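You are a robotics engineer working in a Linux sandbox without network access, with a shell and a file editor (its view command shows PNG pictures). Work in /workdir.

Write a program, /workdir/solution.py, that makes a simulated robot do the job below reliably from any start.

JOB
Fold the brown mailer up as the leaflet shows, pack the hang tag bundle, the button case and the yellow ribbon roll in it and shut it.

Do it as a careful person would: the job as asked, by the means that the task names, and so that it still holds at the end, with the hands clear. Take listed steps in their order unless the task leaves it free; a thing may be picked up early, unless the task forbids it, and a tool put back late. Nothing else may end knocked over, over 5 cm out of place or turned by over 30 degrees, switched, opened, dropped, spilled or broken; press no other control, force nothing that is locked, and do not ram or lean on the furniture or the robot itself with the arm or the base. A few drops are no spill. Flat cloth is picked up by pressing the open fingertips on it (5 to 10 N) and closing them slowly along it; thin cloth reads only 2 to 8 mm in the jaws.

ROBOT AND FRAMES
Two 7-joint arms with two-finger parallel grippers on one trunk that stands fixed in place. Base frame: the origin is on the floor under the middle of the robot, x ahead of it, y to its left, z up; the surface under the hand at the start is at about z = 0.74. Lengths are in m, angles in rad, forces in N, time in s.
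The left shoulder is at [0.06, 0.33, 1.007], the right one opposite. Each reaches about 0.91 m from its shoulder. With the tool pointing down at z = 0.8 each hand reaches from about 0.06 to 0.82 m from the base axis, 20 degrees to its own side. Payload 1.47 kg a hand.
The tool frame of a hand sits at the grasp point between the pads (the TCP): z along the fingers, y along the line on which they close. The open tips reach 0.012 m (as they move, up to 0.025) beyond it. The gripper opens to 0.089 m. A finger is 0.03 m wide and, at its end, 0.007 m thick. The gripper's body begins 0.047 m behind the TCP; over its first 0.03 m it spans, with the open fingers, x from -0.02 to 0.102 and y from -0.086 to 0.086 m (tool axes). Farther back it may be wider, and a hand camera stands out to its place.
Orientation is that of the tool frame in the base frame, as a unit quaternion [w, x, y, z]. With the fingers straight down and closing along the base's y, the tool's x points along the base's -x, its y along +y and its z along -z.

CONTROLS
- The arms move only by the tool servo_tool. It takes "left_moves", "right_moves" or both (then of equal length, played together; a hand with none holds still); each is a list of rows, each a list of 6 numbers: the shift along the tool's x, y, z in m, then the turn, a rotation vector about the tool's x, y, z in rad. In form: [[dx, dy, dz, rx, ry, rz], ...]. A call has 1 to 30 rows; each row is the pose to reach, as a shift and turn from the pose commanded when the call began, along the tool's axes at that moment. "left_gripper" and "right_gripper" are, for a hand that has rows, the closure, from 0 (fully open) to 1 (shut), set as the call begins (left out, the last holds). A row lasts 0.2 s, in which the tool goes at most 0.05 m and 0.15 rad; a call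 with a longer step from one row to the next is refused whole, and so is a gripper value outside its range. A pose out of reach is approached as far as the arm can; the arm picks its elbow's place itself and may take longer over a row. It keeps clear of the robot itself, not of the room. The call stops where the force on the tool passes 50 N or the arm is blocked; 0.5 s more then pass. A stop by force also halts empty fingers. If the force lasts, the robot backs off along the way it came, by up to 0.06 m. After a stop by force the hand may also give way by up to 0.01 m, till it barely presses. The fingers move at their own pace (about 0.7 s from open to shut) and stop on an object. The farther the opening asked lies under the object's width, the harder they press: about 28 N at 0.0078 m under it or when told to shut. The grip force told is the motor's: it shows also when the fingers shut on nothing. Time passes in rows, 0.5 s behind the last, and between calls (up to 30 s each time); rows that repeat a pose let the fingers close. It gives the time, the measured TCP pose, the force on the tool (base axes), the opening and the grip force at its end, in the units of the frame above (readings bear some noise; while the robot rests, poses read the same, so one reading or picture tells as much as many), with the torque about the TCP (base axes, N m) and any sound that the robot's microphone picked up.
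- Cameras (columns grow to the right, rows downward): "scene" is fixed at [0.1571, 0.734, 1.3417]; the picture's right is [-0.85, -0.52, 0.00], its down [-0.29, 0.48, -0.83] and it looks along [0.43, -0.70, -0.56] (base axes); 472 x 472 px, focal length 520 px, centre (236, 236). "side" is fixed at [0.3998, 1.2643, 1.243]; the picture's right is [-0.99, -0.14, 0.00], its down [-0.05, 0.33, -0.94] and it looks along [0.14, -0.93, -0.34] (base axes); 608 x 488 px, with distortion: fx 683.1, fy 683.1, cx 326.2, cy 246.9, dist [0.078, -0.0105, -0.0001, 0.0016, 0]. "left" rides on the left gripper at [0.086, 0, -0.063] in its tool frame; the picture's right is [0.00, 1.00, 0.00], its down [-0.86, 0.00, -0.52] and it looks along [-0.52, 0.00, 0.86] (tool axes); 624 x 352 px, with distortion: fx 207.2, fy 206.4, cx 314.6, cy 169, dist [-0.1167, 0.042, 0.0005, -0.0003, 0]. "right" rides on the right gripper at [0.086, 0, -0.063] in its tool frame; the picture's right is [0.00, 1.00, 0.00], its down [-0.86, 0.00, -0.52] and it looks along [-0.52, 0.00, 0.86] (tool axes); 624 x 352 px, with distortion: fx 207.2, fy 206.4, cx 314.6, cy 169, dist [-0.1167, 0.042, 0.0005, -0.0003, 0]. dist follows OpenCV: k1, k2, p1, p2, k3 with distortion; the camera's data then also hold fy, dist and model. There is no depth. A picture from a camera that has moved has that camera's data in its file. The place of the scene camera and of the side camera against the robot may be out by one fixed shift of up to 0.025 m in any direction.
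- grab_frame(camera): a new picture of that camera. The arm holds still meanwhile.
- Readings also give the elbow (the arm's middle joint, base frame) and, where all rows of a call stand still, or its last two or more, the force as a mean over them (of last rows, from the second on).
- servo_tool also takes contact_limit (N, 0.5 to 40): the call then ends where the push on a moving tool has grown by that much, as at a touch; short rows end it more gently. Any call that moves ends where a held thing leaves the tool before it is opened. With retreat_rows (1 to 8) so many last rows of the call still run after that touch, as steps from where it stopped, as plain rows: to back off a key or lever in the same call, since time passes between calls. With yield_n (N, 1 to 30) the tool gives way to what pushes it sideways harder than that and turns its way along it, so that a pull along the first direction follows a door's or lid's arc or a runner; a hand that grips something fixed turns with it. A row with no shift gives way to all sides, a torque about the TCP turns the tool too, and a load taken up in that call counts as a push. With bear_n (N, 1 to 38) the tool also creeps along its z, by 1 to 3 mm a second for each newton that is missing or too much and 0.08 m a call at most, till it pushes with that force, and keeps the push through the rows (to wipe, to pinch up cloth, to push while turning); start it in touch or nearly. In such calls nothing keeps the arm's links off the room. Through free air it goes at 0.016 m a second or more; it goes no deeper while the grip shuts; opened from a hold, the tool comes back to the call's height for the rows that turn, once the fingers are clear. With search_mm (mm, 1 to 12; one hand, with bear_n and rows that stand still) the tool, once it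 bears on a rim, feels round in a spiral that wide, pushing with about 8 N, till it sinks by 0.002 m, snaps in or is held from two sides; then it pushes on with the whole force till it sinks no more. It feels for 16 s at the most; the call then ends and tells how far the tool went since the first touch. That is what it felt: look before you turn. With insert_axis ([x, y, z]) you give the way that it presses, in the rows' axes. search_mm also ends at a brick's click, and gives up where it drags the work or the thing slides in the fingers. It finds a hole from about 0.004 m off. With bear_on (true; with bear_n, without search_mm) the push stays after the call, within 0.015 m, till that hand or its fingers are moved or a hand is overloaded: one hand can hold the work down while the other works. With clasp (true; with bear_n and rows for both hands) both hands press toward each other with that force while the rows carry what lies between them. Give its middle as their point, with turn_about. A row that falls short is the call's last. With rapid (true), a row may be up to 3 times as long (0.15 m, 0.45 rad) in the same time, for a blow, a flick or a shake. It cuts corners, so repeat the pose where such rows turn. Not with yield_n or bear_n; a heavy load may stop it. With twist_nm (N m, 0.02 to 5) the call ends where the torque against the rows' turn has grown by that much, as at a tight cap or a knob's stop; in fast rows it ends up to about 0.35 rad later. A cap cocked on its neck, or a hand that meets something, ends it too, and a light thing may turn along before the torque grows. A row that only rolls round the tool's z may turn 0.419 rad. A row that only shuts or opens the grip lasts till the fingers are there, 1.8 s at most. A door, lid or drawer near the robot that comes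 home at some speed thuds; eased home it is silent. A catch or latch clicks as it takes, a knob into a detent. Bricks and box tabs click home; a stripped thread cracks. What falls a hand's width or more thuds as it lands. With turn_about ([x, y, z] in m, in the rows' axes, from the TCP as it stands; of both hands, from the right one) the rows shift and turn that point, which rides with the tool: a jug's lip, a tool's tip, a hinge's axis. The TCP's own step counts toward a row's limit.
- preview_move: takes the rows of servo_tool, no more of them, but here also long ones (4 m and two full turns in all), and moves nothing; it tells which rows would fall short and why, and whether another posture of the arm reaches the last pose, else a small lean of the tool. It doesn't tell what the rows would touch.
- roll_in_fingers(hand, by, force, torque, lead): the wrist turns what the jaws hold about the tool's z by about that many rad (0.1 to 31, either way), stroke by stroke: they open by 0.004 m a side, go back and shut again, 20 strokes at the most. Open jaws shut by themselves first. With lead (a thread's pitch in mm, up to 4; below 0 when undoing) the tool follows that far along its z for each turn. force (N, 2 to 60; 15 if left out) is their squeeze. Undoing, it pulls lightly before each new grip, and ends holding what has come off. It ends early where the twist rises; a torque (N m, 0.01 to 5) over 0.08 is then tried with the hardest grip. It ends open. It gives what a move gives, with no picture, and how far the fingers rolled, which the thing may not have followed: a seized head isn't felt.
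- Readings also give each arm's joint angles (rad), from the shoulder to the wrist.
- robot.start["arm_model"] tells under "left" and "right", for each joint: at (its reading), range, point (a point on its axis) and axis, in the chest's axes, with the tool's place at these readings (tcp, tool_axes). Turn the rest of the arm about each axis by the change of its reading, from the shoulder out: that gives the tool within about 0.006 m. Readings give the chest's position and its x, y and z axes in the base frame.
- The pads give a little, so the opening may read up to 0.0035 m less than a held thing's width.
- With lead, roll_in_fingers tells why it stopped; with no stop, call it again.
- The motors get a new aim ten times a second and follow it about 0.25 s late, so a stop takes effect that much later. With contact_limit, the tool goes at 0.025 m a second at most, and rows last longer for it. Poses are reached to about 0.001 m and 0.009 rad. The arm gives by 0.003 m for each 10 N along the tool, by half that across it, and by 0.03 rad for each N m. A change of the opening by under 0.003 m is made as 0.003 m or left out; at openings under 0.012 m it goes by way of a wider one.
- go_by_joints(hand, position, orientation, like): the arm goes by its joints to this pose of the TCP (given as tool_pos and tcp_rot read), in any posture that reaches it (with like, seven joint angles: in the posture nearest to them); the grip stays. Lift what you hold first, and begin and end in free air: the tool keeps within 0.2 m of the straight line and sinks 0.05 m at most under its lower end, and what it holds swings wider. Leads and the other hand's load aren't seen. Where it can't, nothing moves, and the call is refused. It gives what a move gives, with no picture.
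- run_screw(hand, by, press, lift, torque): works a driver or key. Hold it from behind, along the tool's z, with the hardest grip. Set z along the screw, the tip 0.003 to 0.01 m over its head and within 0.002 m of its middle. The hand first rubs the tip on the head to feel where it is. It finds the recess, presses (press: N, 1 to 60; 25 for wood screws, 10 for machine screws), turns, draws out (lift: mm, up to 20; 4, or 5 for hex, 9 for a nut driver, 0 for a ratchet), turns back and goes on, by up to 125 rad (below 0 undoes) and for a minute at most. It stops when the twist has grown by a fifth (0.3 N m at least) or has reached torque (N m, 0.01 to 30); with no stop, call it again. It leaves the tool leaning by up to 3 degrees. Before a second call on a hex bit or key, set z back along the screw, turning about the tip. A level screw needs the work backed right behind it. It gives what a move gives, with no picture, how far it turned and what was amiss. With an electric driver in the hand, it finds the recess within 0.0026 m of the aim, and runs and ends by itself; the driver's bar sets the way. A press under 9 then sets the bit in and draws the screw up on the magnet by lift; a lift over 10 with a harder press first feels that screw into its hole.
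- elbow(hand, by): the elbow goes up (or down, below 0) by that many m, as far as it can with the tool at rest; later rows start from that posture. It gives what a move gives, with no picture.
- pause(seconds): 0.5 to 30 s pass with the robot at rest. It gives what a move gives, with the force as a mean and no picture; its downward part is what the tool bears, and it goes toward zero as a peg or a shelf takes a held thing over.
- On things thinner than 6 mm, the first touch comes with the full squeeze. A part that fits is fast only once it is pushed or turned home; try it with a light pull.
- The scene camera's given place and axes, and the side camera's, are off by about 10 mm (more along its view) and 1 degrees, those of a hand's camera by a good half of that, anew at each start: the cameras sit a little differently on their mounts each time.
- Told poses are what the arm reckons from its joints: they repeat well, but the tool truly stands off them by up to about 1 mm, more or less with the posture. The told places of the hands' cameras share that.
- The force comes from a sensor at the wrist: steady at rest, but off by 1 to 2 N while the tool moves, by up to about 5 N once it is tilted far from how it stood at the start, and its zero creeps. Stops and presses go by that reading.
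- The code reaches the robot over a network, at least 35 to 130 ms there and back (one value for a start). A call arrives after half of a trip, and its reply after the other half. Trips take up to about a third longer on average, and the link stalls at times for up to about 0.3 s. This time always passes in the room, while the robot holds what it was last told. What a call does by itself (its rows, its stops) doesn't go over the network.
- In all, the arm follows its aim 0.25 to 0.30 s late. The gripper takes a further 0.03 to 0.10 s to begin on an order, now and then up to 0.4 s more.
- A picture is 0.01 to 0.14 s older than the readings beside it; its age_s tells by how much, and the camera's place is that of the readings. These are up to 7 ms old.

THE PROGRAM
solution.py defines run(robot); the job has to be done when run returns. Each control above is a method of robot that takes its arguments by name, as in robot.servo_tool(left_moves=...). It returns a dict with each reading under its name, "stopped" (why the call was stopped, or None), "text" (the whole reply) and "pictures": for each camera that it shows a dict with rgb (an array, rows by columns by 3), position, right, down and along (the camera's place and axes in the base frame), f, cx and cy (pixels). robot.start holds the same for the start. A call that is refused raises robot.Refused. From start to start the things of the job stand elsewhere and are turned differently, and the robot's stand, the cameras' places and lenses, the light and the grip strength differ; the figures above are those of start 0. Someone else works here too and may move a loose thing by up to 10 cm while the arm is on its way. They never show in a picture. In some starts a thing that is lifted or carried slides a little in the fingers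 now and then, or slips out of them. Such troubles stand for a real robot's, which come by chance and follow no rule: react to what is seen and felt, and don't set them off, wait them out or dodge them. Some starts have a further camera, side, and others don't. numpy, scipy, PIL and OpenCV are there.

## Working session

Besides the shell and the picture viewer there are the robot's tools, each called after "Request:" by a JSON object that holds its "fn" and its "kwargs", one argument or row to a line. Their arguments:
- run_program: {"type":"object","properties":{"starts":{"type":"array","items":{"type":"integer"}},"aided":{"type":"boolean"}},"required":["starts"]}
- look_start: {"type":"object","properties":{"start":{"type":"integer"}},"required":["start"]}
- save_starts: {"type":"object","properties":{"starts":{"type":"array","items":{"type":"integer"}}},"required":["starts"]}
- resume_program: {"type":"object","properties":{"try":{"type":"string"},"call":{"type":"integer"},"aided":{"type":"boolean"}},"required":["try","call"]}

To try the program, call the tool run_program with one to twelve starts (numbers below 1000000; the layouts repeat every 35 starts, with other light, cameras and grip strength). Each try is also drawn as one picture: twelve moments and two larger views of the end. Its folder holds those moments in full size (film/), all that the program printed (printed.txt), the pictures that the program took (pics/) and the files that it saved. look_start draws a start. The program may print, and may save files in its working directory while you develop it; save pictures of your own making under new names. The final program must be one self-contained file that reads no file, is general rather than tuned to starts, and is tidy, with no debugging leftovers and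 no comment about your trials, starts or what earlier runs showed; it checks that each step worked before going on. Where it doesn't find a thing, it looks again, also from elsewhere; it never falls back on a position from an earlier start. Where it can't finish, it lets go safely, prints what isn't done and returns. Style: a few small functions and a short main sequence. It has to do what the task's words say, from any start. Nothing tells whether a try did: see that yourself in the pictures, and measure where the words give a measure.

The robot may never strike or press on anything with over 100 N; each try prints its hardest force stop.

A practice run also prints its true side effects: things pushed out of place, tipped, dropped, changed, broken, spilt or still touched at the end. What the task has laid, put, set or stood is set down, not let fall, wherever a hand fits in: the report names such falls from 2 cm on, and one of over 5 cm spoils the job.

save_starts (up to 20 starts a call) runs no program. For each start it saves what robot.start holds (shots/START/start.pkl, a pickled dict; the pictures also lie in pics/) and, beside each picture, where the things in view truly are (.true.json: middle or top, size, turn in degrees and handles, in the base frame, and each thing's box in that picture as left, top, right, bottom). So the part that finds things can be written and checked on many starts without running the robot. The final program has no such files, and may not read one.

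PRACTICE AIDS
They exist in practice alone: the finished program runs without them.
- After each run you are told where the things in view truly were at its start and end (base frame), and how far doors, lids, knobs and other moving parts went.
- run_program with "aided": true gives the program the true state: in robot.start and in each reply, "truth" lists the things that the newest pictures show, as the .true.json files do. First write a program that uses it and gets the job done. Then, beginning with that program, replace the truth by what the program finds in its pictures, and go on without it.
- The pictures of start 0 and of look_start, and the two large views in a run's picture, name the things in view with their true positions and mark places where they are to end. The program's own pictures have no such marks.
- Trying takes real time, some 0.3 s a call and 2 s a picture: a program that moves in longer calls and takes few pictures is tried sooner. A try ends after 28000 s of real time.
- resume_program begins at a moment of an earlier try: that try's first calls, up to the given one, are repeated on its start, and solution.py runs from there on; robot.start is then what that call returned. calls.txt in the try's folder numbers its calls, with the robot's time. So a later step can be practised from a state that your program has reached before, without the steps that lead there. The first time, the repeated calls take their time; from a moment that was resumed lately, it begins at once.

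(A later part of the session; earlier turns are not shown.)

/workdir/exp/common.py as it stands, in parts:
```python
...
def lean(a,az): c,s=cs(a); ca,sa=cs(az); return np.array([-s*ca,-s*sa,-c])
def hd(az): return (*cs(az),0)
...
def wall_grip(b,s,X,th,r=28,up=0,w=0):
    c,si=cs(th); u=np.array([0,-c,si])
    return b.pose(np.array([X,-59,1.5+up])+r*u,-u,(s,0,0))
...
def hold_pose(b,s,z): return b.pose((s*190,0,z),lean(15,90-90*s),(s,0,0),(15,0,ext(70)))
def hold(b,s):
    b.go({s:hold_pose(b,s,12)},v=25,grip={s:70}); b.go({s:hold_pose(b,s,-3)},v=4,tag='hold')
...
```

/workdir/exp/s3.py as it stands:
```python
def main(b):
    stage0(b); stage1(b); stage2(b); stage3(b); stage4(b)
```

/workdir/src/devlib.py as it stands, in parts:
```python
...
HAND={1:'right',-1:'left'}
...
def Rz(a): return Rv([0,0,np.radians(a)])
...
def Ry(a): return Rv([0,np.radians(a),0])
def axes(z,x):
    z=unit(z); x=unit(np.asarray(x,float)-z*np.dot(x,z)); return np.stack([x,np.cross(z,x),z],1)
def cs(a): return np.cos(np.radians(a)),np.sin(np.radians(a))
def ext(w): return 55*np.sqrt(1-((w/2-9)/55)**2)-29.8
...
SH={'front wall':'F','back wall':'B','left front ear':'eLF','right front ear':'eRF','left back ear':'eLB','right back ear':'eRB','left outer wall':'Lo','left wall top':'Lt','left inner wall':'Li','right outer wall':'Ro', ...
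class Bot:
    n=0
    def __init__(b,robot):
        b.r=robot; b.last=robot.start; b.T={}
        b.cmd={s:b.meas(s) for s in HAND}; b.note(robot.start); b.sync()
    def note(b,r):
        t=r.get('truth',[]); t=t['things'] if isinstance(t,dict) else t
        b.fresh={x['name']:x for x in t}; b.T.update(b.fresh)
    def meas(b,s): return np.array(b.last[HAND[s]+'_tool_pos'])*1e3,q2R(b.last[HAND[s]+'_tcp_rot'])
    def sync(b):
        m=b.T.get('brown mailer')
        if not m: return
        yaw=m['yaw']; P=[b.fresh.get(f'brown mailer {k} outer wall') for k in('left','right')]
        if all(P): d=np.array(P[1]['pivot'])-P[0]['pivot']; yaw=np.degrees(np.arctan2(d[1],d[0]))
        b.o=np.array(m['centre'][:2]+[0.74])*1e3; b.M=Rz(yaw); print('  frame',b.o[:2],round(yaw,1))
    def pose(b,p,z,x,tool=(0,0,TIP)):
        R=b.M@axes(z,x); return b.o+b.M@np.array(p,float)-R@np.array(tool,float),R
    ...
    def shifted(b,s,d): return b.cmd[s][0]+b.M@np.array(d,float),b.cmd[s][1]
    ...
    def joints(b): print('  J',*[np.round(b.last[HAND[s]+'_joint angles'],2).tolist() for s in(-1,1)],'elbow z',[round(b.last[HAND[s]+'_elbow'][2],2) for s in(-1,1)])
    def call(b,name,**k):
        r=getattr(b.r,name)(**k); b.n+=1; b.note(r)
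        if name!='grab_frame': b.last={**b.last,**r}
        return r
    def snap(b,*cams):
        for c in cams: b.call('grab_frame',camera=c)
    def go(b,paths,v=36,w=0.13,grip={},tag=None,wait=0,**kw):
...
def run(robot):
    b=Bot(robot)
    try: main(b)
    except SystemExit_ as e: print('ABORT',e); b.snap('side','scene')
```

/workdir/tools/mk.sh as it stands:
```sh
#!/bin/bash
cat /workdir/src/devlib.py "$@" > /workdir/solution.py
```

Request:
{"fn": "run_program", "kwargs": {
  "starts": [33],
  "aided": true
}}

```text
start 33: the program ran to its end; ended at 145 s after 53 calls; force stops 0; side effects: none; picture: runs/027_start33/film.png
truly, at the start (base frame, m): brown mailer middle [0.428, -0.004, 0.741], turned -92.0 degrees; hang tag bundle middle [0.49, -0.325, 0.748], turned -37.0 degrees; brown mailer inside top [0.432, -0.005, 0.743], turned -92.0 degrees; button case middle [0.498, 0.416, 0.748], turned 152.0 degrees; yellow ribbon roll middle [0.59, -0.217, 0.748], turned -40.0 degrees; brown mailer left wall top middle [0.434, 0.155, 0.741], turned to 0.0 degrees (shut 90.0, open 0.0); brown mailer left outer wall middle [0.433, 0.12, 0.741], turned to -0.0 degrees (shut 90.0, open 0.0); brown mailer left inner wall middle [0.435, 0.19, 0.741], turned to 0.0 degrees (shut 90.0, open 0.0); brown mailer left back ear middle [0.521, 0.108, 0.741], turned to 0.0 degrees (shut 90.0, open 0.0); brown mailer left front ear middle [0.343, 0.115, 0.741], turned to -0.0 degrees (shut 90.0, open 0.0); brown mailer right inner wall middle [0.42, -0.198, 0.741], turned to 0.0 degrees (shut 90.0, open 0.0); brown mailer right wall top middle [0.421, -0.164, 0.741], turned to 0.0 degrees (shut 90.0, open 0.0); brown mailer back wall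 middle [0.518, -0.008, 0.741], turned to -0.0 degrees (shut 90.0, open 0.0); brown mailer right outer wall middle [0.423, -0.129, 0.741], turned to -0.0 degrees (shut 90.0, open 0.0); brown mailer front wall middle [0.337, -0.001, 0.741], turned to 0.0 degrees (shut 90.0, open 0.0); brown mailer left lid wing middle [0.612, 0.094, 0.741], turned to 0.0 degrees (shut 90.0, open 0.0)
truly, at the end (base frame, m): brown mailer middle [0.397, 0.049, 0.742], turned -72.0 degrees; hang tag bundle middle [0.49, -0.325, 0.748], turned -37.0 degrees; brown mailer inside top [0.401, 0.05, 0.743], turned -72.0 degrees; button case middle [0.498, 0.416, 0.748], turned 152.0 degrees; yellow ribbon roll middle [0.59, -0.217, 0.748], turned -40.0 degrees; brown mailer right inner wall middle [0.456, -0.136, 0.741], turned to 0.2 degrees (shut 90.0, open 0.0); brown mailer right wall top middle [0.445, -0.104, 0.742], turned to -0.3 degrees (shut 90.0, open 0.0); brown mailer right outer wall middle [0.435, -0.07, 0.742], turned to 0.0 degrees (shut 90.0, open 0.0); brown mailer right back ear middle [0.494, -0.042, 0.771], turned to -1.2 degrees (shut 90.0, open 0.0); brown mailer right front ear middle [0.37, -0.082, 0.771], turned to -6.6 degrees (shut 90.0, open 0.0); brown mailer right lid wing middle [0.497, -0.03, 0.862], turned to 0.2 degrees (shut 90.0, open 0.0); brown mailer left lid wing middle [0.433, 0.171, 0.862], turned to -0.5 degrees (shut 90.0, open 0.0); brown mailer front wall middle [0.338, 0.03, 0.773], turned to 84.5 degrees (shut 90.0, open 0.0); brown mailer back wall middle [0.458, 0.068, 0.773], turned to 80.0 degrees (shut 90.0, open 0.0); brown mailer left back ear middle [0.424, 0.179, 0.771], turned to -1.2 degrees (shut 90.0, open 0.0); brown mailer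 lid middle [0.465, 0.07, 0.861], turned to 8.8 degrees (shut 90.0, open 0.0)
truly, parts that move: brown mailer left wall top turns from 90 (shut) to 0 (open) degrees: 0 at the start, 0 to 0 on the way, 0 at the end; brown mailer left outer wall turns from 90 (shut) to 0 (open) degrees: -0 at the start, -0.2 to 0.1 on the way, 0 at the end; brown mailer left inner wall turns from 90 (shut) to 0 (open) degrees: 0 at the start, 0 to 0 on the way, 0 at the end; brown mailer left back ear turns from 90 (shut) to 0 (open) degrees: 0 at the start, -1.2 to 0.1 on the way, -1.2 at the end; brown mailer left front ear turns from 90 (shut) to 0 (open) degrees: -0 at the start, -18.2 to -0 on the way, -6.6 at the end; brown mailer right inner wall turns from 90 (shut) to 0 (open) degrees: 0 at the start, 0 to 0.3 on the way, 0.2 at the end; brown mailer right wall top turns from 90 (shut) to 0 (open) degrees: 0 at the start, -0.3 to 0.1 on the way, -0.3 at the end; brown mailer back wall turns from 90 (shut) to 0 (open) degrees: -0 at the start, -0.7 to 91.3 on the way, 80 at the end
 elbow z [1.26, 1.28]
#17 back| l[-28  23   4]F[-0.5  2.5 11.9]w0 r[ -30 -115   41]F[ 1.3 -1.1 -0.6]w0 m[2 5 1]y-67t0 F50
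#18 clear| l[-31  18  57]F[ 0.1 -0.3  0.2]w0 r[ -10 -114   91]F[ 0.9 -1.  -0.8]w0 m[2 4 1]y-67t0 F49
  frame [394.  54.] -67.3
  J [-0.15, 0.21, -0.2, 2.37, 1.41, 0.98, -0.88] [2.57, -0.46, -1.66, 2.31, -0.6, 0.89, 2.48] elbow z [1.28, 1.27]
#22 see-saw| l[-165  239   76]F[-0.1  0.4  0. ]w0 r[ 30 -93   3]F[0.5 0.1 4.2]w0 m[ 1 -9 27]y-68t25 F25
#23 in| l[-49 250  57]F[-0.7  0.7  0.2]w0 r[ 30 -93   3]F[0.3 0.1 3.9]w0 m[ 2 -8 26]y-69t25 F24
  J [0.03, 0.4, -0.02, 2.2, 1.7, 0.77, -0.9] [2.85, -0.52, -2.01, 2.4, -0.81, 0.67, 2.64] elbow z [1.26, 1.25]
#24 let| l[-48 249  57]F[ 0.2  0.4 -0.2]w0 r[ 29 -70  90]F[-0.3 -0.2  0. ]w0 m[ 3 -5 18]y-69t16 F38
#27 hold| l[-49 249  57]F[-0.8  0.4 -1.4]w0 r[20 -3  5]F[ 4.3 -2.4 16.6]w0 m[ 5 -2  1]y-71t0 B17 F38 lid11
#28 96| l[-49  55 201]F[0.5 1.  0.4]w0 r[20 -2  6]F[ 3.9 -0.8 15.7]w0 m[5 0 1]y-72t0 B91 F38 lid8
#29 24| l[-48 254  51]F[ 0.1  0.2 -0.1]w0 r[20 -2  6]F[ 3.8 -0.6 15.6]w0 m[5 0 1]y-72t0 B42 F38
#30 clear| l[-168  253   52]F[-0.2  0.3  0.1]w0 r[20 -6 79]F[0.2 0.2 0.1]w0 m[ 5 -1  1]y-73t0 B42 F38
  frame [395.  49.] -72.5
#35 hold| l[-30  19   3]F[-4.5 -3.5 14.2]w0 r[ -30 -119   18]F[ 1.3 -1.  -0.4]w0 m[0 0 1]y-73t0 B42 F38
#38 149| l[-30  20   3]F[-2.5 -0.5 12.2]w0 r[-31 -18  32]F[ 4.5 -6.   6.9]w0 m[1 2 1]y-72t0 B41 F143 eLF-18 eRF-18
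  J [0.3, 0.43, 0.18, 2.11, 0.28, 0.93, 2.15] [2.96, -0.87, -1.83, 2.44, -2.07, 1.22, 0.6] elbow z [1.25, 1.19]
#39 back| l[-30  20   3]F[-2.4 -0.6 12.2]w0 r[ -31 -107   46]F[ 1.3 -1.2 -0.6]w0 m[1 2 1]y-72t0 B41 F84 eLF-7 eRF-7
#40 clear| l[-31  18  98]F[-0.5  0.1 -0.2]w0 r[ -10 -107  115]F[ 1.3 -1.1 -0.6]w0 m[1 2 1]y-72t0 B41 F84 eLF-7 eRF-7
  frame [397.  49.] -72.0
#45 hold| l[-165  239   84]F[-0.4  0.6 -0.3]w0 r[174   0   0]F[ 1.2 -2.4 10.7]w71 m[0 0 2]y-72t0 B41 F84 eRF-7
#46 in| l[-48 250  65]F[-0.3  0.4 -0.4]w0 r[174   0   0]F[ 0.9 -2.3 10.8]w71 m[0 0 2]y-72t0 B41 eRF-7
#49 152| l[ -49 -113   99]F[-0.1  0.3  0.9]w0 r[174   1   0]F[ 0.6 -0.7 10.6]w70 m[0 0 2]y-72t0 F84 eLF-7 lid20 eRB-4 eRF-7 tuck2
  J [0.29, -0.22, 0.35, 2.62, 0.67, 0.91, -0.57] [2.15, -1.36, -1.7, 2.25, -1.32, 1.14, 2.43] elbow z [1.3, 1.06]
#50 72| l[-48 143 183]F[-0.2  0.4 -0.3]w0 r[174   1   0]F[ 0.8 -0.8 10.5]w70 m[0 0 2]y-72t0 B80 F84 lid9 eRF-7
#53 clear| l[-158  143  183]F[ 0.   0.4 -0.3]w0 r[174  -1  35]F[-0.   0.6  0.1]w70 m[0 0 2]y-72t0 B80 F84 eRF-7
  frame [397.  49.] -72.0
```

```bash
cd /workdir && tail -5 runs/027_start33/calls.txt; cat >> exp/common.py <<'E'
def shift_box(b,goal,gyaw,s=1):
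    b.go({s:wall_grip(b,s,0,90,90)},grip={s:40}); b.go({s:wall_grip(b,s,0,90,30)},v=15)
    b.go({},grip={s:0},wait=4,tag='grip')
    b.o=np.array([*goal,740.]); b.M=Rz(gyaw)
    b.go({s:wall_grip(b,s,0,90,30,1)},v=15,w=0.08,tag='moved')
    b.go({},grip={s:40},wait=3); b.go({s:wall_grip(b,s,0,90,90)}); b.sync()
def ear_pose(b,s,k,phi,gap=0,r=38,z=6,back=0):
    c,si=cs(phi); e=np.array([s*c,-k*si,0]); n=np.array([s*si,k*c,0])
    if k>0:
        az=np.interp(phi,(0,45,90,150),(15,0,-20,-50)); Z=lean(np.interp(phi,(0,90,150),(45,40,25)),az)*(s,1,1); x=np.array(hd(az-90))*(s,1,1)
    else: Z=D; x=(s,0,0)
    R=axes(Z,x); pts=np.array([(i*15,j*5,0) for i in(-1,1) for j in(-1,1)])@R.T
    wt=np.exp(-(pts@n)/2); c=wt@pts/wt.sum()
    p=np.array([s*90,k*60,0])+(r-c@e)*e+(1.5+gap-(pts@n).min())*n; p[2]=z-pts[:,2].min()
    return b.pose(p-back*R[:,2],Z,x)
def ear(b,s,k,top,dwell=30):
    b.go({s:ear_pose(b,s,k,-15,12,back=75)},grip={s:0}); b.go({s:ear_pose(b,s,k,-15,12)},v=20)
    b.go({s:[ear_pose(b,s,k,t) for t in np.linspace(-5,90,8)]},v=10,tag='90')
    b.go({s:[ear_pose(b,s,k,t) for t in np.linspace(100,top,6)]},v=8,wait=dwell,tag=str(top)); b.joints()
    b.go({s:[ear_pose(b,s,k,t) for t in np.linspace(top,75,6)]},v=12)
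    b.go({s:ear_pose(b,s,k,75,back=90)},tag='out')
def stage5(b):
    b.go({-1:hold_pose(b,-1,160),1:b.shifted(1,(0,0,80))},grip={-1:70})
    shift_box(b,(470,0),-90)
    for s,tops in((1,(150,160)),(-1,(145,140))):
        b.go({-s:hold_pose(b,-s,100),s:hold_pose(b,s,130)},grip={-s:70}); hold(b,-s)
        for k,top in zip((1,-1),tops): ear(b,s,k,top)
        b.go({-s:b.shifted(-s,(0,0,100))},tag='done'); b.sync()
    b.snap('side','scene')
E
echo "def main(b): stage5(b)" > exp/s3.py; tools/mk.sh exp/common.py exp/s3.py
```

```text
49 137.5 s servo_tool
50 142.5 s servo_tool
51 142.6 s grab_frame
52 143.7 s servo_tool
53 144.7 s servo_tool
```

Request:
{"fn": "resume_program", "kwargs": {
  "try": "027_start33",
  "call": 53,
  "aided": true
}}

```text
start 33: the program ran to its end; ended at 268 s after 46 calls; force stops 1, the hardest at 50 N; side effects: trims box right inner is still touched; trims box left front ear is still touched; picture: runs/028_start33/film.png
truly, at the start (base frame, m): brown mailer middle [0.428, -0.004, 0.741], turned -92.0 degrees; hang tag bundle middle [0.49, -0.325, 0.748], turned -37.0 degrees; brown mailer inside top [0.432, -0.005, 0.743], turned -92.0 degrees; button case middle [0.498, 0.416, 0.748], turned 152.0 degrees; yellow ribbon roll middle [0.59, -0.217, 0.748], turned -40.0 degrees; brown mailer left wall top middle [0.434, 0.155, 0.741], turned to 0.0 degrees (shut 90.0, open 0.0); brown mailer left outer wall middle [0.433, 0.12, 0.741], turned to -0.0 degrees (shut 90.0, open 0.0); brown mailer left inner wall middle [0.435, 0.19, 0.741], turned to 0.0 degrees (shut 90.0, open 0.0); brown mailer left back ear middle [0.521, 0.108, 0.741], turned to 0.0 degrees (shut 90.0, open 0.0); brown mailer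 left front ear middle [0.343, 0.115, 0.741], turned to -0.0 degrees (shut 90.0, open 0.0); brown mailer right inner wall middle [0.42, -0.198, 0.741], turned to 0.0 degrees (shut 90.0, open 0.0); brown mailer right wall top middle [0.421, -0.164, 0.741], turned to 0.0 degrees (shut 90.0, open 0.0); brown mailer back wall middle [0.518, -0.008, 0.741], turned to -0.0 degrees (shut 90.0, open 0.0); brown mailer right outer wall middle [0.423, -0.129, 0.741], turned to -0.0 degrees (shut 90.0, open 0.0); brown mailer front wall middle [0.337, -0.001, 0.741], turned to 0.0 degrees (shut 90.0, open 0.0); brown mailer left lid wing middle [0.612, 0.094, 0.741], turned to 0.0 degrees (shut 90.0, open 0.0)
truly, at the end (base frame, m): brown mailer middle [0.501, 0.007, 0.742], turned -80.0 degrees; hang tag bundle middle [0.49, -0.325, 0.748], turned -37.0 degrees; brown mailer inside top [0.505, 0.008, 0.743], turned -80.0 degrees; button case middle [0.498, 0.416, 0.748], turned 152.0 degrees; yellow ribbon roll middle [0.611, -0.223, 0.748], turned -56.0 degrees; brown mailer right inner wall middle [0.536, -0.184, 0.741], turned to 0.2 degrees (shut 90.0, open 0.0); brown mailer right wall top middle [0.529, -0.15, 0.742], turned to 0.2 degrees (shut 90.0, open 0.0); brown mailer left front ear middle [0.417, 0.11, 0.771], turned to -6.1 degrees (shut 90.0, open 0.0); brown mailer right outer wall middle [0.523, -0.116, 0.742], turned to -0.5 degrees (shut 90.0, open 0.0); brown mailer right front ear middle [0.465, -0.117, 0.772], turned to 7.9 degrees (shut 90.0, open 0.0); brown mailer right back ear middle [0.559, -0.074, 0.778], turned to 88.0 degrees (shut 90.0, open 0.0); brown mailer left outer wall middle [0.478, 0.13, 0.742], turned to 0.8 degrees (shut 90.0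, open 0.0); brown mailer left wall top middle [0.472, 0.165, 0.742], turned to -0.2 degrees (shut 90.0, open 0.0); brown mailer front wall middle [0.441, -0.004, 0.773], turned to 85.9 degrees (shut 90.0, open 0.0); brown mailer left back ear middle [0.527, 0.104, 0.778], turned to 88.6 degrees (shut 90.0, open 0.0); brown mailer left inner wall middle [0.466, 0.198, 0.743], turned to 0.2 degrees (shut 90.0, open 0.0)
truly, parts that move: brown mailer left wall top turns from 90 (shut) to 0 (open) degrees: 0 at the start, -0.3 to 0 on the way, -0.2 at the end; brown mailer left outer wall turns from 90 (shut) to 0 (open) degrees: -0 at the start, -0.5 to 1 on the way, 0.8 at the end; brown mailer left inner wall turns from 90 (shut) to 0 (open) degrees: 0 at the start, 0 to 0.4 on the way, 0.2 at the end; brown mailer left back ear turns from 90 (shut) to 0 (open) degrees: 0 at the start, -1.2 to 150.6 on the way, 88.6 at the end; brown mailer left front ear turns from 90 (shut) to 0 (open) degrees: -0 at the start, -18.2 to -0 on the way, -6.1 at the end; brown mailer right inner wall turns from 90 (shut) to 0 (open) degrees: 0 at the start, 0 to 0.8 on the way, 0.2 at the end; brown mailer right wall top turns from 90 (shut) to 0 (open) degrees: 0 at the start, -0.3 to 2.3 on the way, 0.2 at the end; brown mailer back wall turns from 90 (shut) to 0 (open) degrees: -0 at the start, -0.7 to 91.3 on the way, 73.5 at the end
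  frame [397.  49.] -72.0
#4 grip| l[-175    0  158]F[-0.3 -0.  -0.3]w69 r[  0 -58  32]F[-0.  -0.1  0.1]w3 m[0 1 2]y-72t0 B78 F90 eLF-7 lid8 eRF-7
#5 moved| l[-215 -127  158]F[-0.4  0.  -0.1]w69 r[ -1 -57  33]F[-0.1 -0.1 -0.1]w3 m[0 1 2]y-90t1 B77 F90 eLF-7 lid8 eRF-7
  frame [471.   0.] -90.3
#10 hold| l[-174    0    1]F[-1.2 -2.4 11.2]w71 r[173   1 129]F[-0.2  0.7  0.1]w40 m[0 0 2]y-90t0 eLF-7 eRF-7
#15 90| l[-174    0    1]F[-0.7 -2.3 11.2]w70 r[100  34  10]F[ 1.1  1.8 -0.1]w0 m[ 0 -1  2]y-91t0 eLF-7 eRB90 eRF-7
#17 150| l[-174    1    1]F[-1.  -2.2 11.1]w70 r[51 28  9]F[ 1.4 -0.3 -0.3]w0 m[ 0 -1  2]y-91t0 B75 F84 eLF-7 eRB150 eRF-7
  J [-0.26, 0.3, 0.53, 2.42, 0.25, 0.41, 1.57] [2.27, -1.43, -1.71, 2.31, -1.9, 1.07, -0.71] elbow z [1.27, 1.04]
#19 out| l[-174    1    1]F[-1.2 -2.3 11.3]w70 r[166  24  78]F[-0.   1.3  0.1]w0 m[ 0 -1  2]y-91t0 eLF-7 eRB88 eRF-7
#23 90| l[-176    2    0]F[-2.9 -0.2  9.1]w70 r[108 -21   8]F[ 5.4 -2.7  3.6]w0 m[-10  29   3]y-83t1 F106 eLF-6 eRB88 eRF20 Ro-4 Rt2
#25 160| l[-176    2    0]F[-2.7 -0.2  9.4]w71 r[ 70 -39   9]F[2.5 0.1 3.4]w0 m[-12  34   1]y-81t0 F93 eLF-6 eRB88 eRF8
  J [-0.26, 0.31, 0.52, 2.42, 0.25, 0.4, 1.57] [1.5, 0.46, -0.87, 2.28, 0.6, 0.64, 1.76] elbow z [1.27, 1.25]
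#27 out| l[-176    2    0]F[-2.7 -0.4  9.6]w71 r[116 -26  96]F[-0.4 -0.3 -0.1]w0 m[-12  34   1]y-81t0 F85 eLF-6 eRB88 eRF8
#29 done| l[-174    0   95]F[-0.3 -0.4 -0.1]w69 r[116 -26  97]F[-0.3 -0.  -0.3]w0 m[-11  34   2]y-81t0 F85 eLF-6 eRB88 eRF8
  frame [505.  11.] -80.8
#32 hold| l[-173    0  128]F[-0.4 -0.2  0. ]w69 r[174   3   0]F[-1.1  0.6  7.1]w70 m[0 0 2]y-81t0 eLF-6 eRB88 eRF8
#37 90| l[-100   34    8]F[-1.9 -0.2 -0.6]w0 r[175   2   0]F[0.9 0.1 7.3]w70 m[  1 -10   2]y-78t0 eLB88 eLF-6 eRB88 eRF8
#39 145| l[-54  25   8]F[-1.3 -0.4  0.6]w0 r[176   2   0]F[1.  0.5 7.1]w70 m[ 3 -5  1]y-80t0 B74 F84 eLB151 eLF-6 eRB88 eRF8
  J [0.4, 0.39, 0.12, 2.43, 0.09, -0.13, -1.74] [0.98, 0.6, -0.78, 2.07, 0.96, 0.84, 0.98] elbow z [1.26, 1.23]
#41 out| l[-165   23   77]F[-0.2 -0.1 -0.3]w0 r[176   2   0]F[1.2 0.8 6.8]w70 m[ 3 -5  1]y-80t0 eLB89 eLF-6 eRB88 eRF8
#44 | l[-107  -86   53]F[-1.1 -0.6  2.9]w0 r[175   3   1]F[-0.5  1.6  1.7]w70 m[ 3 -5  2]y-80t0 F86 eLB89 eLF-6 eRB88 eRF8 stops so far: 1, the hardest at 50 N stopped in row 4 (left hand): the force on the tool passed i
  J [-1.59, -0.11, 2.18, 2.45, 0.16, 0.63, 2.2] [0.98, 0.59, -0.78, 2.08, 0.96, 0.84, 0.98] elbow z [1.3, 1.23]
ABORT None
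```

```bash
cd /workdir && python3 - <<'E'
s=open('exp/common.py').read()
s=s.replace("""    if k>0:
        az=np.interp(phi,(0,45,90,150),(15,0,-20,-50)); Z=lean(np.interp(phi,(0,90,150),(45,40,25)),az)*(s,1,1); x=np.array(hd(az-90))*(s,1,1)
    else: Z=D; x=(s,0,0)
""","""    az=np.interp(phi,(0,45,90,150),(15,0,-15,-35) if k>0 else (-25,-10,0,10)); Z=lean(np.interp(phi,(0,90,150),(45,42,36)),az)*(s,1,1); x=np.array(hd(az-90))*(s,1,1)
""")
i=s.index('def stage5')
s=s[:i]+'''def stage5(b):
    b.go({-1:hold_pose(b,-1,160),1:b.shifted(1,(0,0,80))},grip={-1:70})
    shift_box(b,(470,0),-90)
    for s in(1,-1):
        b.go({-s:hold_pose(b,-s,100),s:ear_pose(b,s,1,-15,12,back=120)},grip={-s:70}); hold(b,-s)
        for k in(1,-1): ear(b,s,k,154)
        b.go({-s:b.shifted(-s,(0,0,100)),s:b.shifted(s,(s*60,0,30))},tag='done'); b.sync()
def front_grip(b,s,up=0,roll=0,back=0):
    R=Ry(s*roll); Z=lean(20,90-90*s)
    return b.pose(R@(np.array([s*40,-59,32])-back*Z)+(0,0,up),R@Z,(s,0,0))
def roll_pose(b,s,A,L,w,y=-8):
    c,si=cs(L)
    return b.pose((s*(A[0]-c*w/2),y,A[1]+si*w/2),lean(L,90-90*s),(0,-1,0),(0,0,ext(w)))
def roll_side(b,s):
    def arc(beta,r=112): c,si=cs(beta); return roll_pose(b,s,(93.3+r*c+3.4,1.5+r*si-5),55,0)
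    b.go({-s:front_grip(b,-s,back=70),s:roll_pose(b,s,(260,70),55,0)},grip={-s:40,s:0})
    b.go({-s:front_grip(b,-s),s:roll_pose(b,s,(250,22),55,0)},v=15); b.go({},grip={-s:0},wait=4,tag='grip')
    b.go({-s:front_grip(b,-s,35,8)},v=8,tag='lift'); b.joints()
    b.go({s:roll_pose(b,s,(203,22),55,0)},v=10,tag='under')
    b.go({-s:front_grip(b,-s),s:arc(23)},v=8,tag='down')
    b.go({s:[arc(t) for t in range(30,91,10)]},v=12,tag='90')
    b.go({s:arc(88,100)},v=12)
    b.go({s:roll_pose(b,s,(131,54),55,48)},grip={s:48},v=20,wait=2,tag='open')
    b.go({s:roll_pose(b,s,(97,52),55,48)},v=6,tag='in'); b.snap('side')
    b.go({s:[roll_pose(b,s,(95.5,z),L,48) for L,z in((40,51),(27,50))]},v=6,w=0.07,tag='27')
    b.go({s:[roll_pose(b,s,(95.5,z),L,48) for L,z in((14,49),(0,47))]},v=6,w=0.07,tag='0'); b.snap('side')
    b.go({s:roll_pose(b,s,(95.5,28),0,48)},v=5,tag='deep'); b.joints()
    b.go({s:roll_pose(b,s,(95.5,28),0,30)},grip={s:30},v=10,tag='30')
    b.go({s:roll_pose(b,s,(95.5,26),0,18)},grip={s:18,-s:30},v=10,tag='18')
    b.go({s:roll_pose(b,s,(95,24),0,9.7)},grip={s:0},v=10,wait=5,tag='pinch')
    b.go({},grip={s:30},wait=4,tag='open')
    b.go({s:b.shifted(s,(0,0,100)),-s:front_grip(b,-s,back=90)},tag='up'); b.sync(); b.snap('side')
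'''
open('exp/common.py','w').write(s)
E
echo "def main(b): stage5(b); roll_side(b,1)" > exp/s3.py; tools/mk.sh exp/common.py exp/s3.py
```

```text
(no output)
```

Request:
{"fn": "resume_program", "kwargs": {
  "try": "027_start33",
  "call": 53,
  "aided": true
}}

```text
start 33: the program ran to its end; ended at 252 s after 42 calls; force stops 0; side effects: trims box right inner is still touched; picture: runs/029_start33/film.png
truly, at the start (base frame, m): brown mailer middle [0.428, -0.004, 0.741], turned -92.0 degrees; hang tag bundle middle [0.49, -0.325, 0.748], turned -37.0 degrees; brown mailer inside top [0.432, -0.005, 0.743], turned -92.0 degrees; button case middle [0.498, 0.416, 0.748], turned 152.0 degrees; yellow ribbon roll middle [0.59, -0.217, 0.748], turned -40.0 degrees; brown mailer left wall top middle [0.434, 0.155, 0.741], turned to 0.0 degrees (shut 90.0, open 0.0); brown mailer left outer wall middle [0.433, 0.12, 0.741], turned to -0.0 degrees (shut 90.0, open 0.0); brown mailer left inner wall middle [0.435, 0.19, 0.741], turned to 0.0 degrees (shut 90.0, open 0.0); brown mailer left back ear middle [0.521, 0.108, 0.741], turned to 0.0 degrees (shut 90.0, open 0.0); brown mailer left front ear middle [0.343, 0.115, 0.741], turned to -0.0 degrees (shut 90.0, open 0.0); brown mailer right inner wall middle [0.42, -0.198, 0.741], turned to 0.0 degrees (shut 90.0, open 0.0); brown mailer right wall top middle [0.421, -0.164, 0.741], turned to 0.0 degrees (shut 90.0, open 0.0); brown mailer back wall middle [0.518, -0.008, 0.741], turned to -0.0 degrees (shut 90.0, open 0.0); brown mailer right outer wall middle [0.423, -0.129, 0.741], turned to -0.0 degrees (shut 90.0, open 0.0); brown mailer front wall middle [0.337, -0.001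, 0.741], turned to 0.0 degrees (shut 90.0, open 0.0); brown mailer left lid wing middle [0.612, 0.094, 0.741], turned to 0.0 degrees (shut 90.0, open 0.0)
truly, at the end (base frame, m): brown mailer middle [0.472, 0.008, 0.742], turned -86.0 degrees; hang tag bundle middle [0.49, -0.325, 0.748], turned -37.0 degrees; brown mailer inside top [0.476, 0.008, 0.743], turned -86.0 degrees; button case middle [0.498, 0.416, 0.748], turned 152.0 degrees; yellow ribbon roll middle [0.59, -0.217, 0.748], turned -40.0 degrees; brown mailer right inner wall middle [0.486, -0.186, 0.741], turned to 0.3 degrees (shut 90.0, open 0.0); brown mailer right wall top middle [0.483, -0.152, 0.741], turned to -0.3 degrees (shut 90.0, open 0.0); brown mailer right outer wall middle [0.481, -0.117, 0.741], turned to -0.0 degrees (shut 90.0, open 0.0); brown mailer left front ear middle [0.395, 0.118, 0.77], turned to -6.5 degrees (shut 90.0, open 0.0); brown mailer right back ear middle [0.522, -0.083, 0.778], turned to 80.5 degrees (shut 90.0, open 0.0); brown mailer right front ear middle [0.439, -0.084, 0.776], turned to 92.7 degrees (shut 90.0, open 0.0); brown mailer left inner wall middle [0.457, 0.201, 0.742], turned to 0.3 degrees (shut 90.0, open 0.0); brown mailer left wall top middle [0.46, 0.167, 0.742], turned to -0.3 degrees (shut 90.0, open 0.0); brown mailer right lid wing middle [0.566, -0.091, 0.859], turned to -1.2 degrees (shut 90.0, open 0.0); brown mailer left outer wall middle [0.462, 0.132, 0.742], turned to 0.0 degrees (shut 90.0, open 0.0); brown mailer left back ear middle [0.508, 0.101, 0.778], turned to 89.5 degrees (shut 90.0, open 0.0)
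truly, parts that move: brown mailer left wall top turns from 90 (shut) to 0 (open) degrees: 0 at the start, -0.3 to 0 on the way, -0.3 at the end; brown mailer left outer wall turns from 90 (shut) to 0 (open) degrees: -0 at the start, -0 to 0.3 on the way, 0 at the end; brown mailer left inner wall turns from 90 (shut) to 0 (open) degrees: 0 at the start, 0 to 0.4 on the way, 0.3 at the end; brown mailer left back ear turns from 90 (shut) to 0 (open) degrees: 0 at the start, -1.2 to 152.2 on the way, 89.5 at the end; brown mailer left front ear turns from 90 (shut) to 0 (open) degrees: -0 at the start, -6.6 to -0 on the way, -6.5 at the end; brown mailer right inner wall turns from 90 (shut) to 0 (open) degrees: 0 at the start, 0 to 0.3 on the way, 0.3 at the end; brown mailer right wall top turns from 90 (shut) to 0 (open) degrees: 0 at the start, -0.3 to 0 on the way, -0.3 at the end; brown mailer back wall turns from 90 (shut) to 0 (open) degrees: -0 at the start, -0 to 80 on the way, 72.8 at the end
  frame [397.  49.] -72.0
#4 grip| l[-175    0  158]F[-0.2 -0.  -0.1]w69 r[  0 -58  32]F[ 0.1 -0.  -0.1]w3 m[0 1 2]y-72t0 B78 F90 eLF-7 lid8 eRF-7
#5 moved| l[-215 -127  158]F[-0.1 -0.1  0. ]w69 r[  0 -57  33]F[-0.4 -0.4  0.2]w3 m[0 1 2]y-90t1 B78 F89 eLF-7 lid8 eRF-7
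  frame [471.   0.] -90.3
#12 hold| l[-174    1    0]F[ 0.1 -2.2 12. ]w71 r[202 119  95]F[-1.1  2.   1.2]w40 m[-7 -1  2]y-86t0 B76 eLF-7
#15 90| l[-174    1    0]F[ 0.1 -2.1 12. ]w71 r[100  36  10]F[1.  0.8 0.2]w0 m[-7 -1  2]y-87t0 eLF-7 eRB74 eRF-7
#17 154| l[-174    1    0]F[ 0.  -1.8 11.9]w71 r[51 29 10]F[1.4 0.2 0.4]w0 m[-7  0  1]y-86t0 B69 F84 eLF-7 eRB138 eRF-7
  J [-0.26, 0.3, 0.52, 2.42, 0.26, 0.41, 1.57] [2.12, -1.54, -1.8, 2.36, -2.03, 0.82, -1.03] elbow z [1.27, 1.0]
#19 out| l[-174    1    0]F[-0.4 -1.8 11.6]w71 r[167  28  76]F[-0.   1.7  0.6]w0 m[-7  0  1]y-86t0 eLF-7 eRB80 eRF-7
#22 90| l[-175    1    0]F[ 0.  -1.4 11.4]w70 r[ 96 -21  10]F[0.4 2.1 1. ]w0 m[-7  2  1]y-86t0 F84 eLF-7 eRB80 eRF81
#24 154| l[-175    1    0]F[-0.2 -1.6 11.4]w71 r[ 57 -26   9]F[-0.1  2.2  0.7]w0 m[-7  1  2]y-86t0 F79 eLF-7 eRB80 eRF158
  J [-0.26, 0.3, 0.52, 2.42, 0.26, 0.4, 1.57] [2.08, -1.55, -1.78, 2.28, -1.31, 0.87, -2.24] elbow z [1.27, 1.0]
#26 out| l[-175    1    0]F[-0.3 -1.9 12. ]w71 r[165 -40  76]F[-0.5  1.9  0.3]w0 m[-7  1  1]y-86t0 eLF-6 eRB80 eRF93
#28 done| l[-174    0   95]F[-0.3 -0.  -0.2]w69 r[225 -41 105]F[-0.4  1.6  0.7]w0 m[-7  1  2]y-86t0 eLF-6 lid8 eRF93
  frame [472.   7.] -86.0
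#32 hold| l[-201  119   95]F[-0.5 -0.3 -0.2]w69 r[175   2   0]F[-0.8  0.8  8.3]w71 m[-1  0  1]y-86t0 eRB80 eRF93
#35 90| l[-99  35  10]F[-1.5  0.1  0.4]w0 r[175   2   1]F[ 1.1 -1.2 11.8]w68 m[-1 -1  2]y-86t0 eLB90 eLF-6 eRB80 eRF93
#37 154| l[-52  27   9]F[-1.  -0.2  0. ]w0 r[175   2   1]F[ 0.5 -0.8 11.4]w68 m[-1  0  1]y-86t0 B73 F79 eLB152 eLF-6 eRB80 eRF93
  J [-0.17, 0.5, 0.55, 2.55, -0.29, -0.38, -1.91] [2.52, -0.47, -2.28, 2.36, -0.22, 0.44, 1.87] elbow z [1.24, 1.25]
#39 out| l[-168   27   76]F[-0.6  0.  -0.3]w0 r[175   2   1]F[ 1.1 -1.  11.9]w68 m[-1  0  2]y-86t0 eLB90 eLF-6 eRB80 eRF93
#40 | l[-165 -113   63]F[-0.5  0.1 -0.1]w0 r[175   2   1]F[ 0.5 -0.8 11.3]w68 m[-1  0  2]y-86t0 eLB90 eLF-6 eRB80 eRF93 left hand out of reach, approached as far as the arm can: row 5 (row 5: the arm would meet the robot's body; short by 0.007 m and 0.0 rad)
  J [-1.8, 0.97, 1.26, 2.94, -1.86, 0.14, -1.42] [2.52, -0.47, -2.28, 2.36, -0.22, 0.44, 1.87] elbow z [1.16, 1.25]
ABORT None
```

```bash
cd /workdir && python3 -c "
import pickle,numpy as np
s=pickle.load(open('shots/33/start.pkl','rb'))
print([k for k in s])
m=s['arm_model']
for h in m:
    print(h,type(m[h]))
    print(m[h])
print(s['text'][-1500:])
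" | cut -c1-1800
```

```text
['stopped', 'text', 'clock', 'left_tool_pos', 'left_tcp_rot', 'left_wrist_force', 'left_moment', 'left_gripper_width', 'left_grasp_force', 'left_joint angles', 'left_elbow', 'right_tool_pos', 'right_tcp_rot', 'right_wrist_force', 'right_moment', 'right_gripper_width', 'right_grasp_force', 'right_joint angles', 'right_elbow', 'chest position', 'chest axes', 'pictures', 'arm_model']
left <class 'dict'>
{'at': [0.6929, -0.19286, -0.22881, 2.14833, -0.04695, 1.18176, -2.65604], 'range': [[-3.05433, 3.05433], [-2.02458, 2.05949], [-3.05433, 3.05433], [-0.05236, 3.15905], [-3.05433, 3.05433], [-1.65806, 3.10669], [-3.05433, 3.05433]], 'point': [[0.06, 0.33, 0.0], [0.06, 0.33, 0.0], [0.0168, 0.3659, 0.2876], [0.063, 0.343, 0.2974], [0.3709, 0.1845, 0.2391], [0.3709, 0.1845, 0.2391], [0.4381, 0.149, 0.142]], 'axis': [[0.0, 0.0, -1.0], [0.6388, 0.7694, 0.0], [0.1474, -0.1224, -0.9815], [0.4508, 0.8916, -0.0435], [-0.8181, 0.4322, 0.3794], [0.4671, 0.8842, 0.0], [0.0002, -0.0001, 1.0]], 'slides': [False, False, False, False, False, False, False], 'tcp': [0.438, 0.149, -0.0078], 'tool_axes': [[-1.0, 0.0004, 0.0002], [0.0004, 1.0, 0.0001], [-0.0002, 0.0001, -1.0]]}
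right <class 'dict'>
{'at': [1.33971, -0.66968, -0.7957, 2.22128, -0.4653, 1.44164, -2.41135], 'range': [[-3.05433, 3.05433], [-2.02458, 2.05949], [-3.05433, 3.05433], [-0.05236, 3.15905], [-3.05433, 3.05433], [-1.65806, 3.10669], [-3.05433, 3.05433]], 'point': [[0.06, -0.33, 0.0], [0.06, -0.33, 0.0], [0.0183, -0.5071, 0.2297], [0.0614, -0.4876, 0.2525], [0.3445, -0.2812, 0.2771], [0.3445, -0.2812, 0.2771], [0.4012, -0.2307, 0.18]], 'axis': [[0.0, 0.0, 1.0], [-0.9734, 0.2291, 0.0], [-0.1422, -0.6043, 0.784], [-0.5529, 0.7054, 0.4435], [0.7395, 0.6607, -0.129], [-0.6664, 0.7456, -0.0017], [0.001, -0.0014, -1.0]], 'slides': [False, False, False, False, False, False, False], 'tcp': [0.4014, -0.2309, 0.0302], 'tool_axes': [[-1.0, 0.0008, -0.001], [0.0008, 1.0, -0.0014], [0.001, -0.0014, -1.0]]}
clock: 0.0
left_tool_pos: [0.4379, 0.149, 0.9992]
left_tcp_rot: [0.0, 0.0, 1.0, 0.0]
left_wrist_force: [0.0, 0.0, 0.0]
left_moment: [0.0, 0.0, 0.0]
left_gripper_width: 0.0888
left_grasp_force: 0.1
left_joint angles: [0.693, -0.192, -0.229, 2.149, -0.047, 1.182, -2.656]
left_elbow: [0.063, 0.343, 1.304]
right_tool_pos: [0.4013, -0.2311, 1.0373]
right_tcp_rot: [0.001, 0.001, 1.0, -0.001]
right_wrist_force: [0.0, 0.0, 0.0]
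right_moment: [0.0, 0.0, 0.0]
right_gripper_width: 0.0888
right_grasp_force: 0.0
right_joint angles: [1.34, -0.67, -0.796, 2.222, -0.466, 1.442, -2.412]
right_elbow: [0.061, -0.4879, 1.2601]
chest position: [0.0002, -0.0001, 1.007]
chest axes: [[1.0, -0.0002, 0.0], [0.0002, 1.0, 0.0], [0.0, 0.0, 1.0]]
```

```bash
cd /workdir && python3 - <<'E'
s=open('src/devlib.py').read()
s=s.replace("""        r=getattr(b.r,name)(**k); b.n+=1; b.note(r)
""","""        r=getattr(b.r,name)(**k); b.n+=1; b.note(r)
        REC.append((name,k,{x:v for x,v in r.items() if x not in('pictures','arm_model')}))
""")
s=s.replace("class Bot:","REC=[]\nclass Bot:")
s=s.replace("""    except SystemExit_ as e: print('ABORT',e); b.snap('side','scene')
""","""    except SystemExit_ as e: print('ABORT',e); b.snap('side','scene')
    finally:
        import pickle; pickle.dump([('start',{},{x:v for x,v in robot.start.items() if x!='pictures'})]+REC,open('rec.pkl','wb'))
""")
open('src/devlib.py','w').write(s)
E
cat > exp/s3.py <<'E'
def main(b):
    b.go({-1:hold_pose(b,-1,200),1:hold_pose(b,1,200)})
    b.o=np.array([470,0,940.]); b.M=Rz(-90)
    for s in(1,-1):
        b.go({-s:hold_pose(b,-s,20)})
        try:
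            for k in(1,-1):
                for t in(-15,45,90,150): b.go({s:ear_pose(b,s,k,t,z=-60)})
            for L in(55,27,0): b.go({s:roll_pose(b,s,(100,-40),L,48)})
        except SystemExit_: pass
        b.joints()
        r=b.call('elbow',hand=HAND[s],by=-0.1); b.joints()
        b.go({s:hold_pose(b,s,20)}); b.joints()
        b.go({s:hold_pose(b,s,20)},wait=20); b.joints()
        p,R=b.cmd[s]
        r=b.call('go_by_joints',hand=HAND[s],position=list(p/1e3),orientation=list(np.roll(Rot.from_matrix(R).as_quat(),1)),like=[2.1,-1.3,-1.7,2.3,-1.3,1.2,1.5]); b.joints(); print(r['text'][:300])
        b.cmd[s]=b.meas(s)
        b.go({s:hold_pose(b,s,30)},wait=20); b.joints()
E
tools/mk.sh exp/common.py exp/s3.py
```

```text
(no output)
```

Request:
{"fn": "run_program", "kwargs": {
  "starts": [33],
  "aided": true
}}

```text
start 33: the program ran to its end; ended at 112 s after 42 calls; force stops 0; side effects: none; picture: runs/030_start33/film.png
truly, at the start (base frame, m): brown mailer middle [0.428, -0.004, 0.741], turned -92.0 degrees; hang tag bundle middle [0.49, -0.325, 0.748], turned -37.0 degrees; brown mailer inside top [0.432, -0.005, 0.743], turned -92.0 degrees; button case middle [0.498, 0.416, 0.748], turned 152.0 degrees; yellow ribbon roll middle [0.59, -0.217, 0.748], turned -40.0 degrees; brown mailer left wall top middle [0.434, 0.155, 0.741], turned to 0.0 degrees (shut 90.0, open 0.0); brown mailer left outer wall middle [0.433, 0.12, 0.741], turned to -0.0 degrees (shut 90.0, open 0.0); brown mailer left inner wall middle [0.435, 0.19, 0.741], turned to 0.0 degrees (shut 90.0, open 0.0); brown mailer left back ear middle [0.521, 0.108, 0.741], turned to 0.0 degrees (shut 90.0, open 0.0); brown mailer left front ear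 middle [0.343, 0.115, 0.741], turned to -0.0 degrees (shut 90.0, open 0.0); brown mailer right inner wall middle [0.42, -0.198, 0.741], turned to 0.0 degrees (shut 90.0, open 0.0); brown mailer right wall top middle [0.421, -0.164, 0.741], turned to 0.0 degrees (shut 90.0, open 0.0); brown mailer back wall middle [0.518, -0.008, 0.741], turned to -0.0 degrees (shut 90.0, open 0.0); brown mailer right outer wall middle [0.423, -0.129, 0.741], turned to -0.0 degrees (shut 90.0, open 0.0); brown mailer front wall middle [0.337, -0.001, 0.741], turned to 0.0 degrees (shut 90.0, open 0.0); brown mailer left lid wing middle [0.612, 0.094, 0.741], turned to 0.0 degrees (shut 90.0, open 0.0)
truly, at the end (base frame, m): brown mailer middle [0.428, -0.004, 0.741], turned -92.0 degrees; hang tag bundle middle [0.49, -0.325, 0.748], turned -37.0 degrees; brown mailer inside top [0.432, -0.005, 0.743], turned -92.0 degrees; button case middle [0.498, 0.416, 0.748], turned 152.0 degrees; yellow ribbon roll middle [0.59, -0.217, 0.748], turned -40.0 degrees; brown mailer right wall top middle [0.421, -0.164, 0.741], turned to 0.0 degrees (shut 90.0, open 0.0); brown mailer right inner wall middle [0.42, -0.198, 0.741], turned to 0.0 degrees (shut 90.0, open 0.0); brown mailer right outer wall middle [0.423, -0.129, 0.741], turned to -0.0 degrees (shut 90.0, open 0.0); brown mailer right back ear middle [0.512, -0.124, 0.741], turned to 0.0 degrees (shut 90.0, open 0.0); brown mailer left inner wall middle [0.435, 0.19, 0.741], turned to 0.0 degrees (shut 90.0, open 0.0); brown mailer left wall top middle [0.434, 0.155, 0.741], turned to 0.0 degrees (shut 90.0, open 0.0); brown mailer left outer wall middle [0.433, 0.12, 0.741], turned to -0.0 degrees (shut 90.0, open 0.0); brown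 mailer left back ear middle [0.521, 0.108, 0.741], turned to 0.0 degrees (shut 90.0, open 0.0); brown mailer right lid wing middle [0.603, -0.117, 0.741], turned to 0.0 degrees (shut 90.0, open 0.0); brown mailer right front ear middle [0.334, -0.117, 0.741], turned to -0.0 degrees (shut 90.0, open 0.0); brown mailer left front ear middle [0.343, 0.115, 0.741], turned to -0.0 degrees (shut 90.0, open 0.0)
truly, parts that move: brown mailer left wall top turns from 90 (shut) to 0 (open) degrees: 0 at the start, 0 to 0 on the way, 0 at the end; brown mailer left outer wall turns from 90 (shut) to 0 (open) degrees: -0 at the start, -0 to -0 on the way, -0 at the end; brown mailer left inner wall turns from 90 (shut) to 0 (open) degrees: 0 at the start, 0 to 0 on the way, 0 at the end; brown mailer left back ear turns from 90 (shut) to 0 (open) degrees: 0 at the start, 0 to 0 on the way, 0 at the end; brown mailer left front ear turns from 90 (shut) to 0 (open) degrees: -0 at the start, -0 to -0 on the way, -0 at the end; brown mailer right inner wall turns from 90 (shut) to 0 (open) degrees: 0 at the start, 0 to 0 on the way, 0 at the end; brown mailer right wall top turns from 90 (shut) to 0 (open) degrees: 0 at the start, 0 to 0 on the way, 0 at the end; brown mailer back wall turns from 90 (shut) to 0 (open) degrees: -0 at the start, -0 to -0 on the way, -0 at the end
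  frame [428.  -4.] -92.1
  J [0.14, -0.17, 0.09, 2.21, 0.31, 1.06, 1.65] [-0.8, 0.72, 1.6, 2.05, -0.77, 1.23, -2.02] elbow z [1.3, 1.23]
  J [0.14, -0.17, 0.09, 2.21, 0.31, 1.06, 1.65] [-0.72, 1.15, 1.77, 2.0, -1.11, 1.57, -1.82] elbow z [1.3, 1.13]
  J [0.14, -0.17, 0.09, 2.21, 0.31, 1.06, 1.65] [-1.62, 0.47, 2.0, 2.21, -0.21, 1.04, 2.06] elbow z [1.3, 1.28]
  J [0.14, -0.17, 0.09, 2.21, 0.31, 1.06, 1.65] [-1.62, 0.47, 2.0, 2.21, -0.21, 1.04, 2.06] elbow z [1.3, 1.28]
  J [0.14, -0.17, 0.09, 2.21, 0.31, 1.06, 1.65] [1.76, -0.82, -1.24, 2.18, -0.6, 1.18, 2.37] elbow z [1.3, 1.22]
clock: 55.9
left_tool_pos: [0.4702, 0.1806, 0.982]
left_tcp_rot: [0.093, 0.701, 0.701, -0.092]
left_wrist_force: [0.1, -0.1, 0.0]
left_moment: [0.0, 0.02, 0.0]
left_gripper_width: 0.0888
left_grasp_force: 0.0
left_joint angles: [0.138, -0.168, 0.089, 2.208, 0.309, 1.059, 1.649]
left_elbow: [0.062, 0
  J [0.14, -0.17, 0.09, 2.21, 0.31, 1.06, 1.65] [1.75, -0.82, -1.22, 2.17, -0.58, 1.2, 2.36] elbow z [1.3, 1.22]
  J [-0.79, 0.71, 1.6, 2.04, -0.76, 1.24, -2.02] [1.76, -0.83, -1.23, 2.18, -0.6, 1.18, 2.37] elbow z [1.23, 1.22]
  J [-0.72, 1.14, 1.77, 2.0, -1.1, 1.56, -1.82] [1.76, -0.83, -1.23, 2.18, -0.6, 1.18, 2.37] elbow z [1.14, 1.22]
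  J [-1.63, 0.47, 2.0, 2.21, -0.21, 1.04, 2.06] [1.76, -0.83, -1.23, 2.18, -0.6, 1.18, 2.37] elbow z [1.28, 1.22]
  J [-1.63, 0.47, 2.0, 2.21, -0.21, 1.04, 2.06] [1.75, -0.83, -1.23, 2.18, -0.6, 1.18, 2.37] elbow z [1.28, 1.22]
  J [1.76, -0.83, -1.24, 2.18, -0.61, 1.19, 2.37] [1.75, -0.83, -1.23, 2.18, -0.6, 1.18, 2.37] elbow z [1.22, 1.22]
clock: 107.1
left_tool_pos: [0.4695, 0.1805, 0.9819]
left_tcp_rot: [0.092, 0.702, 0.7, -0.09]
left_wrist_force: [0.2, 0.5, -0.3]
left_moment: [-0.07, 0.05, -0.01]
left_gripper_width: 0.0888
left_grasp_force: 0.1
left_joint angles: [1.759, -0.827, -1.236, 2.183, -0.606, 1.187, 2.368]
left_elbow: [0.1
  J [1.76, -0.82, -1.22, 2.15, -0.58, 1.21, 2.36] [1.75, -0.83, -1.23, 2.18, -0.6, 1.18, 2.37] elbow z [1.22, 1.22]
```

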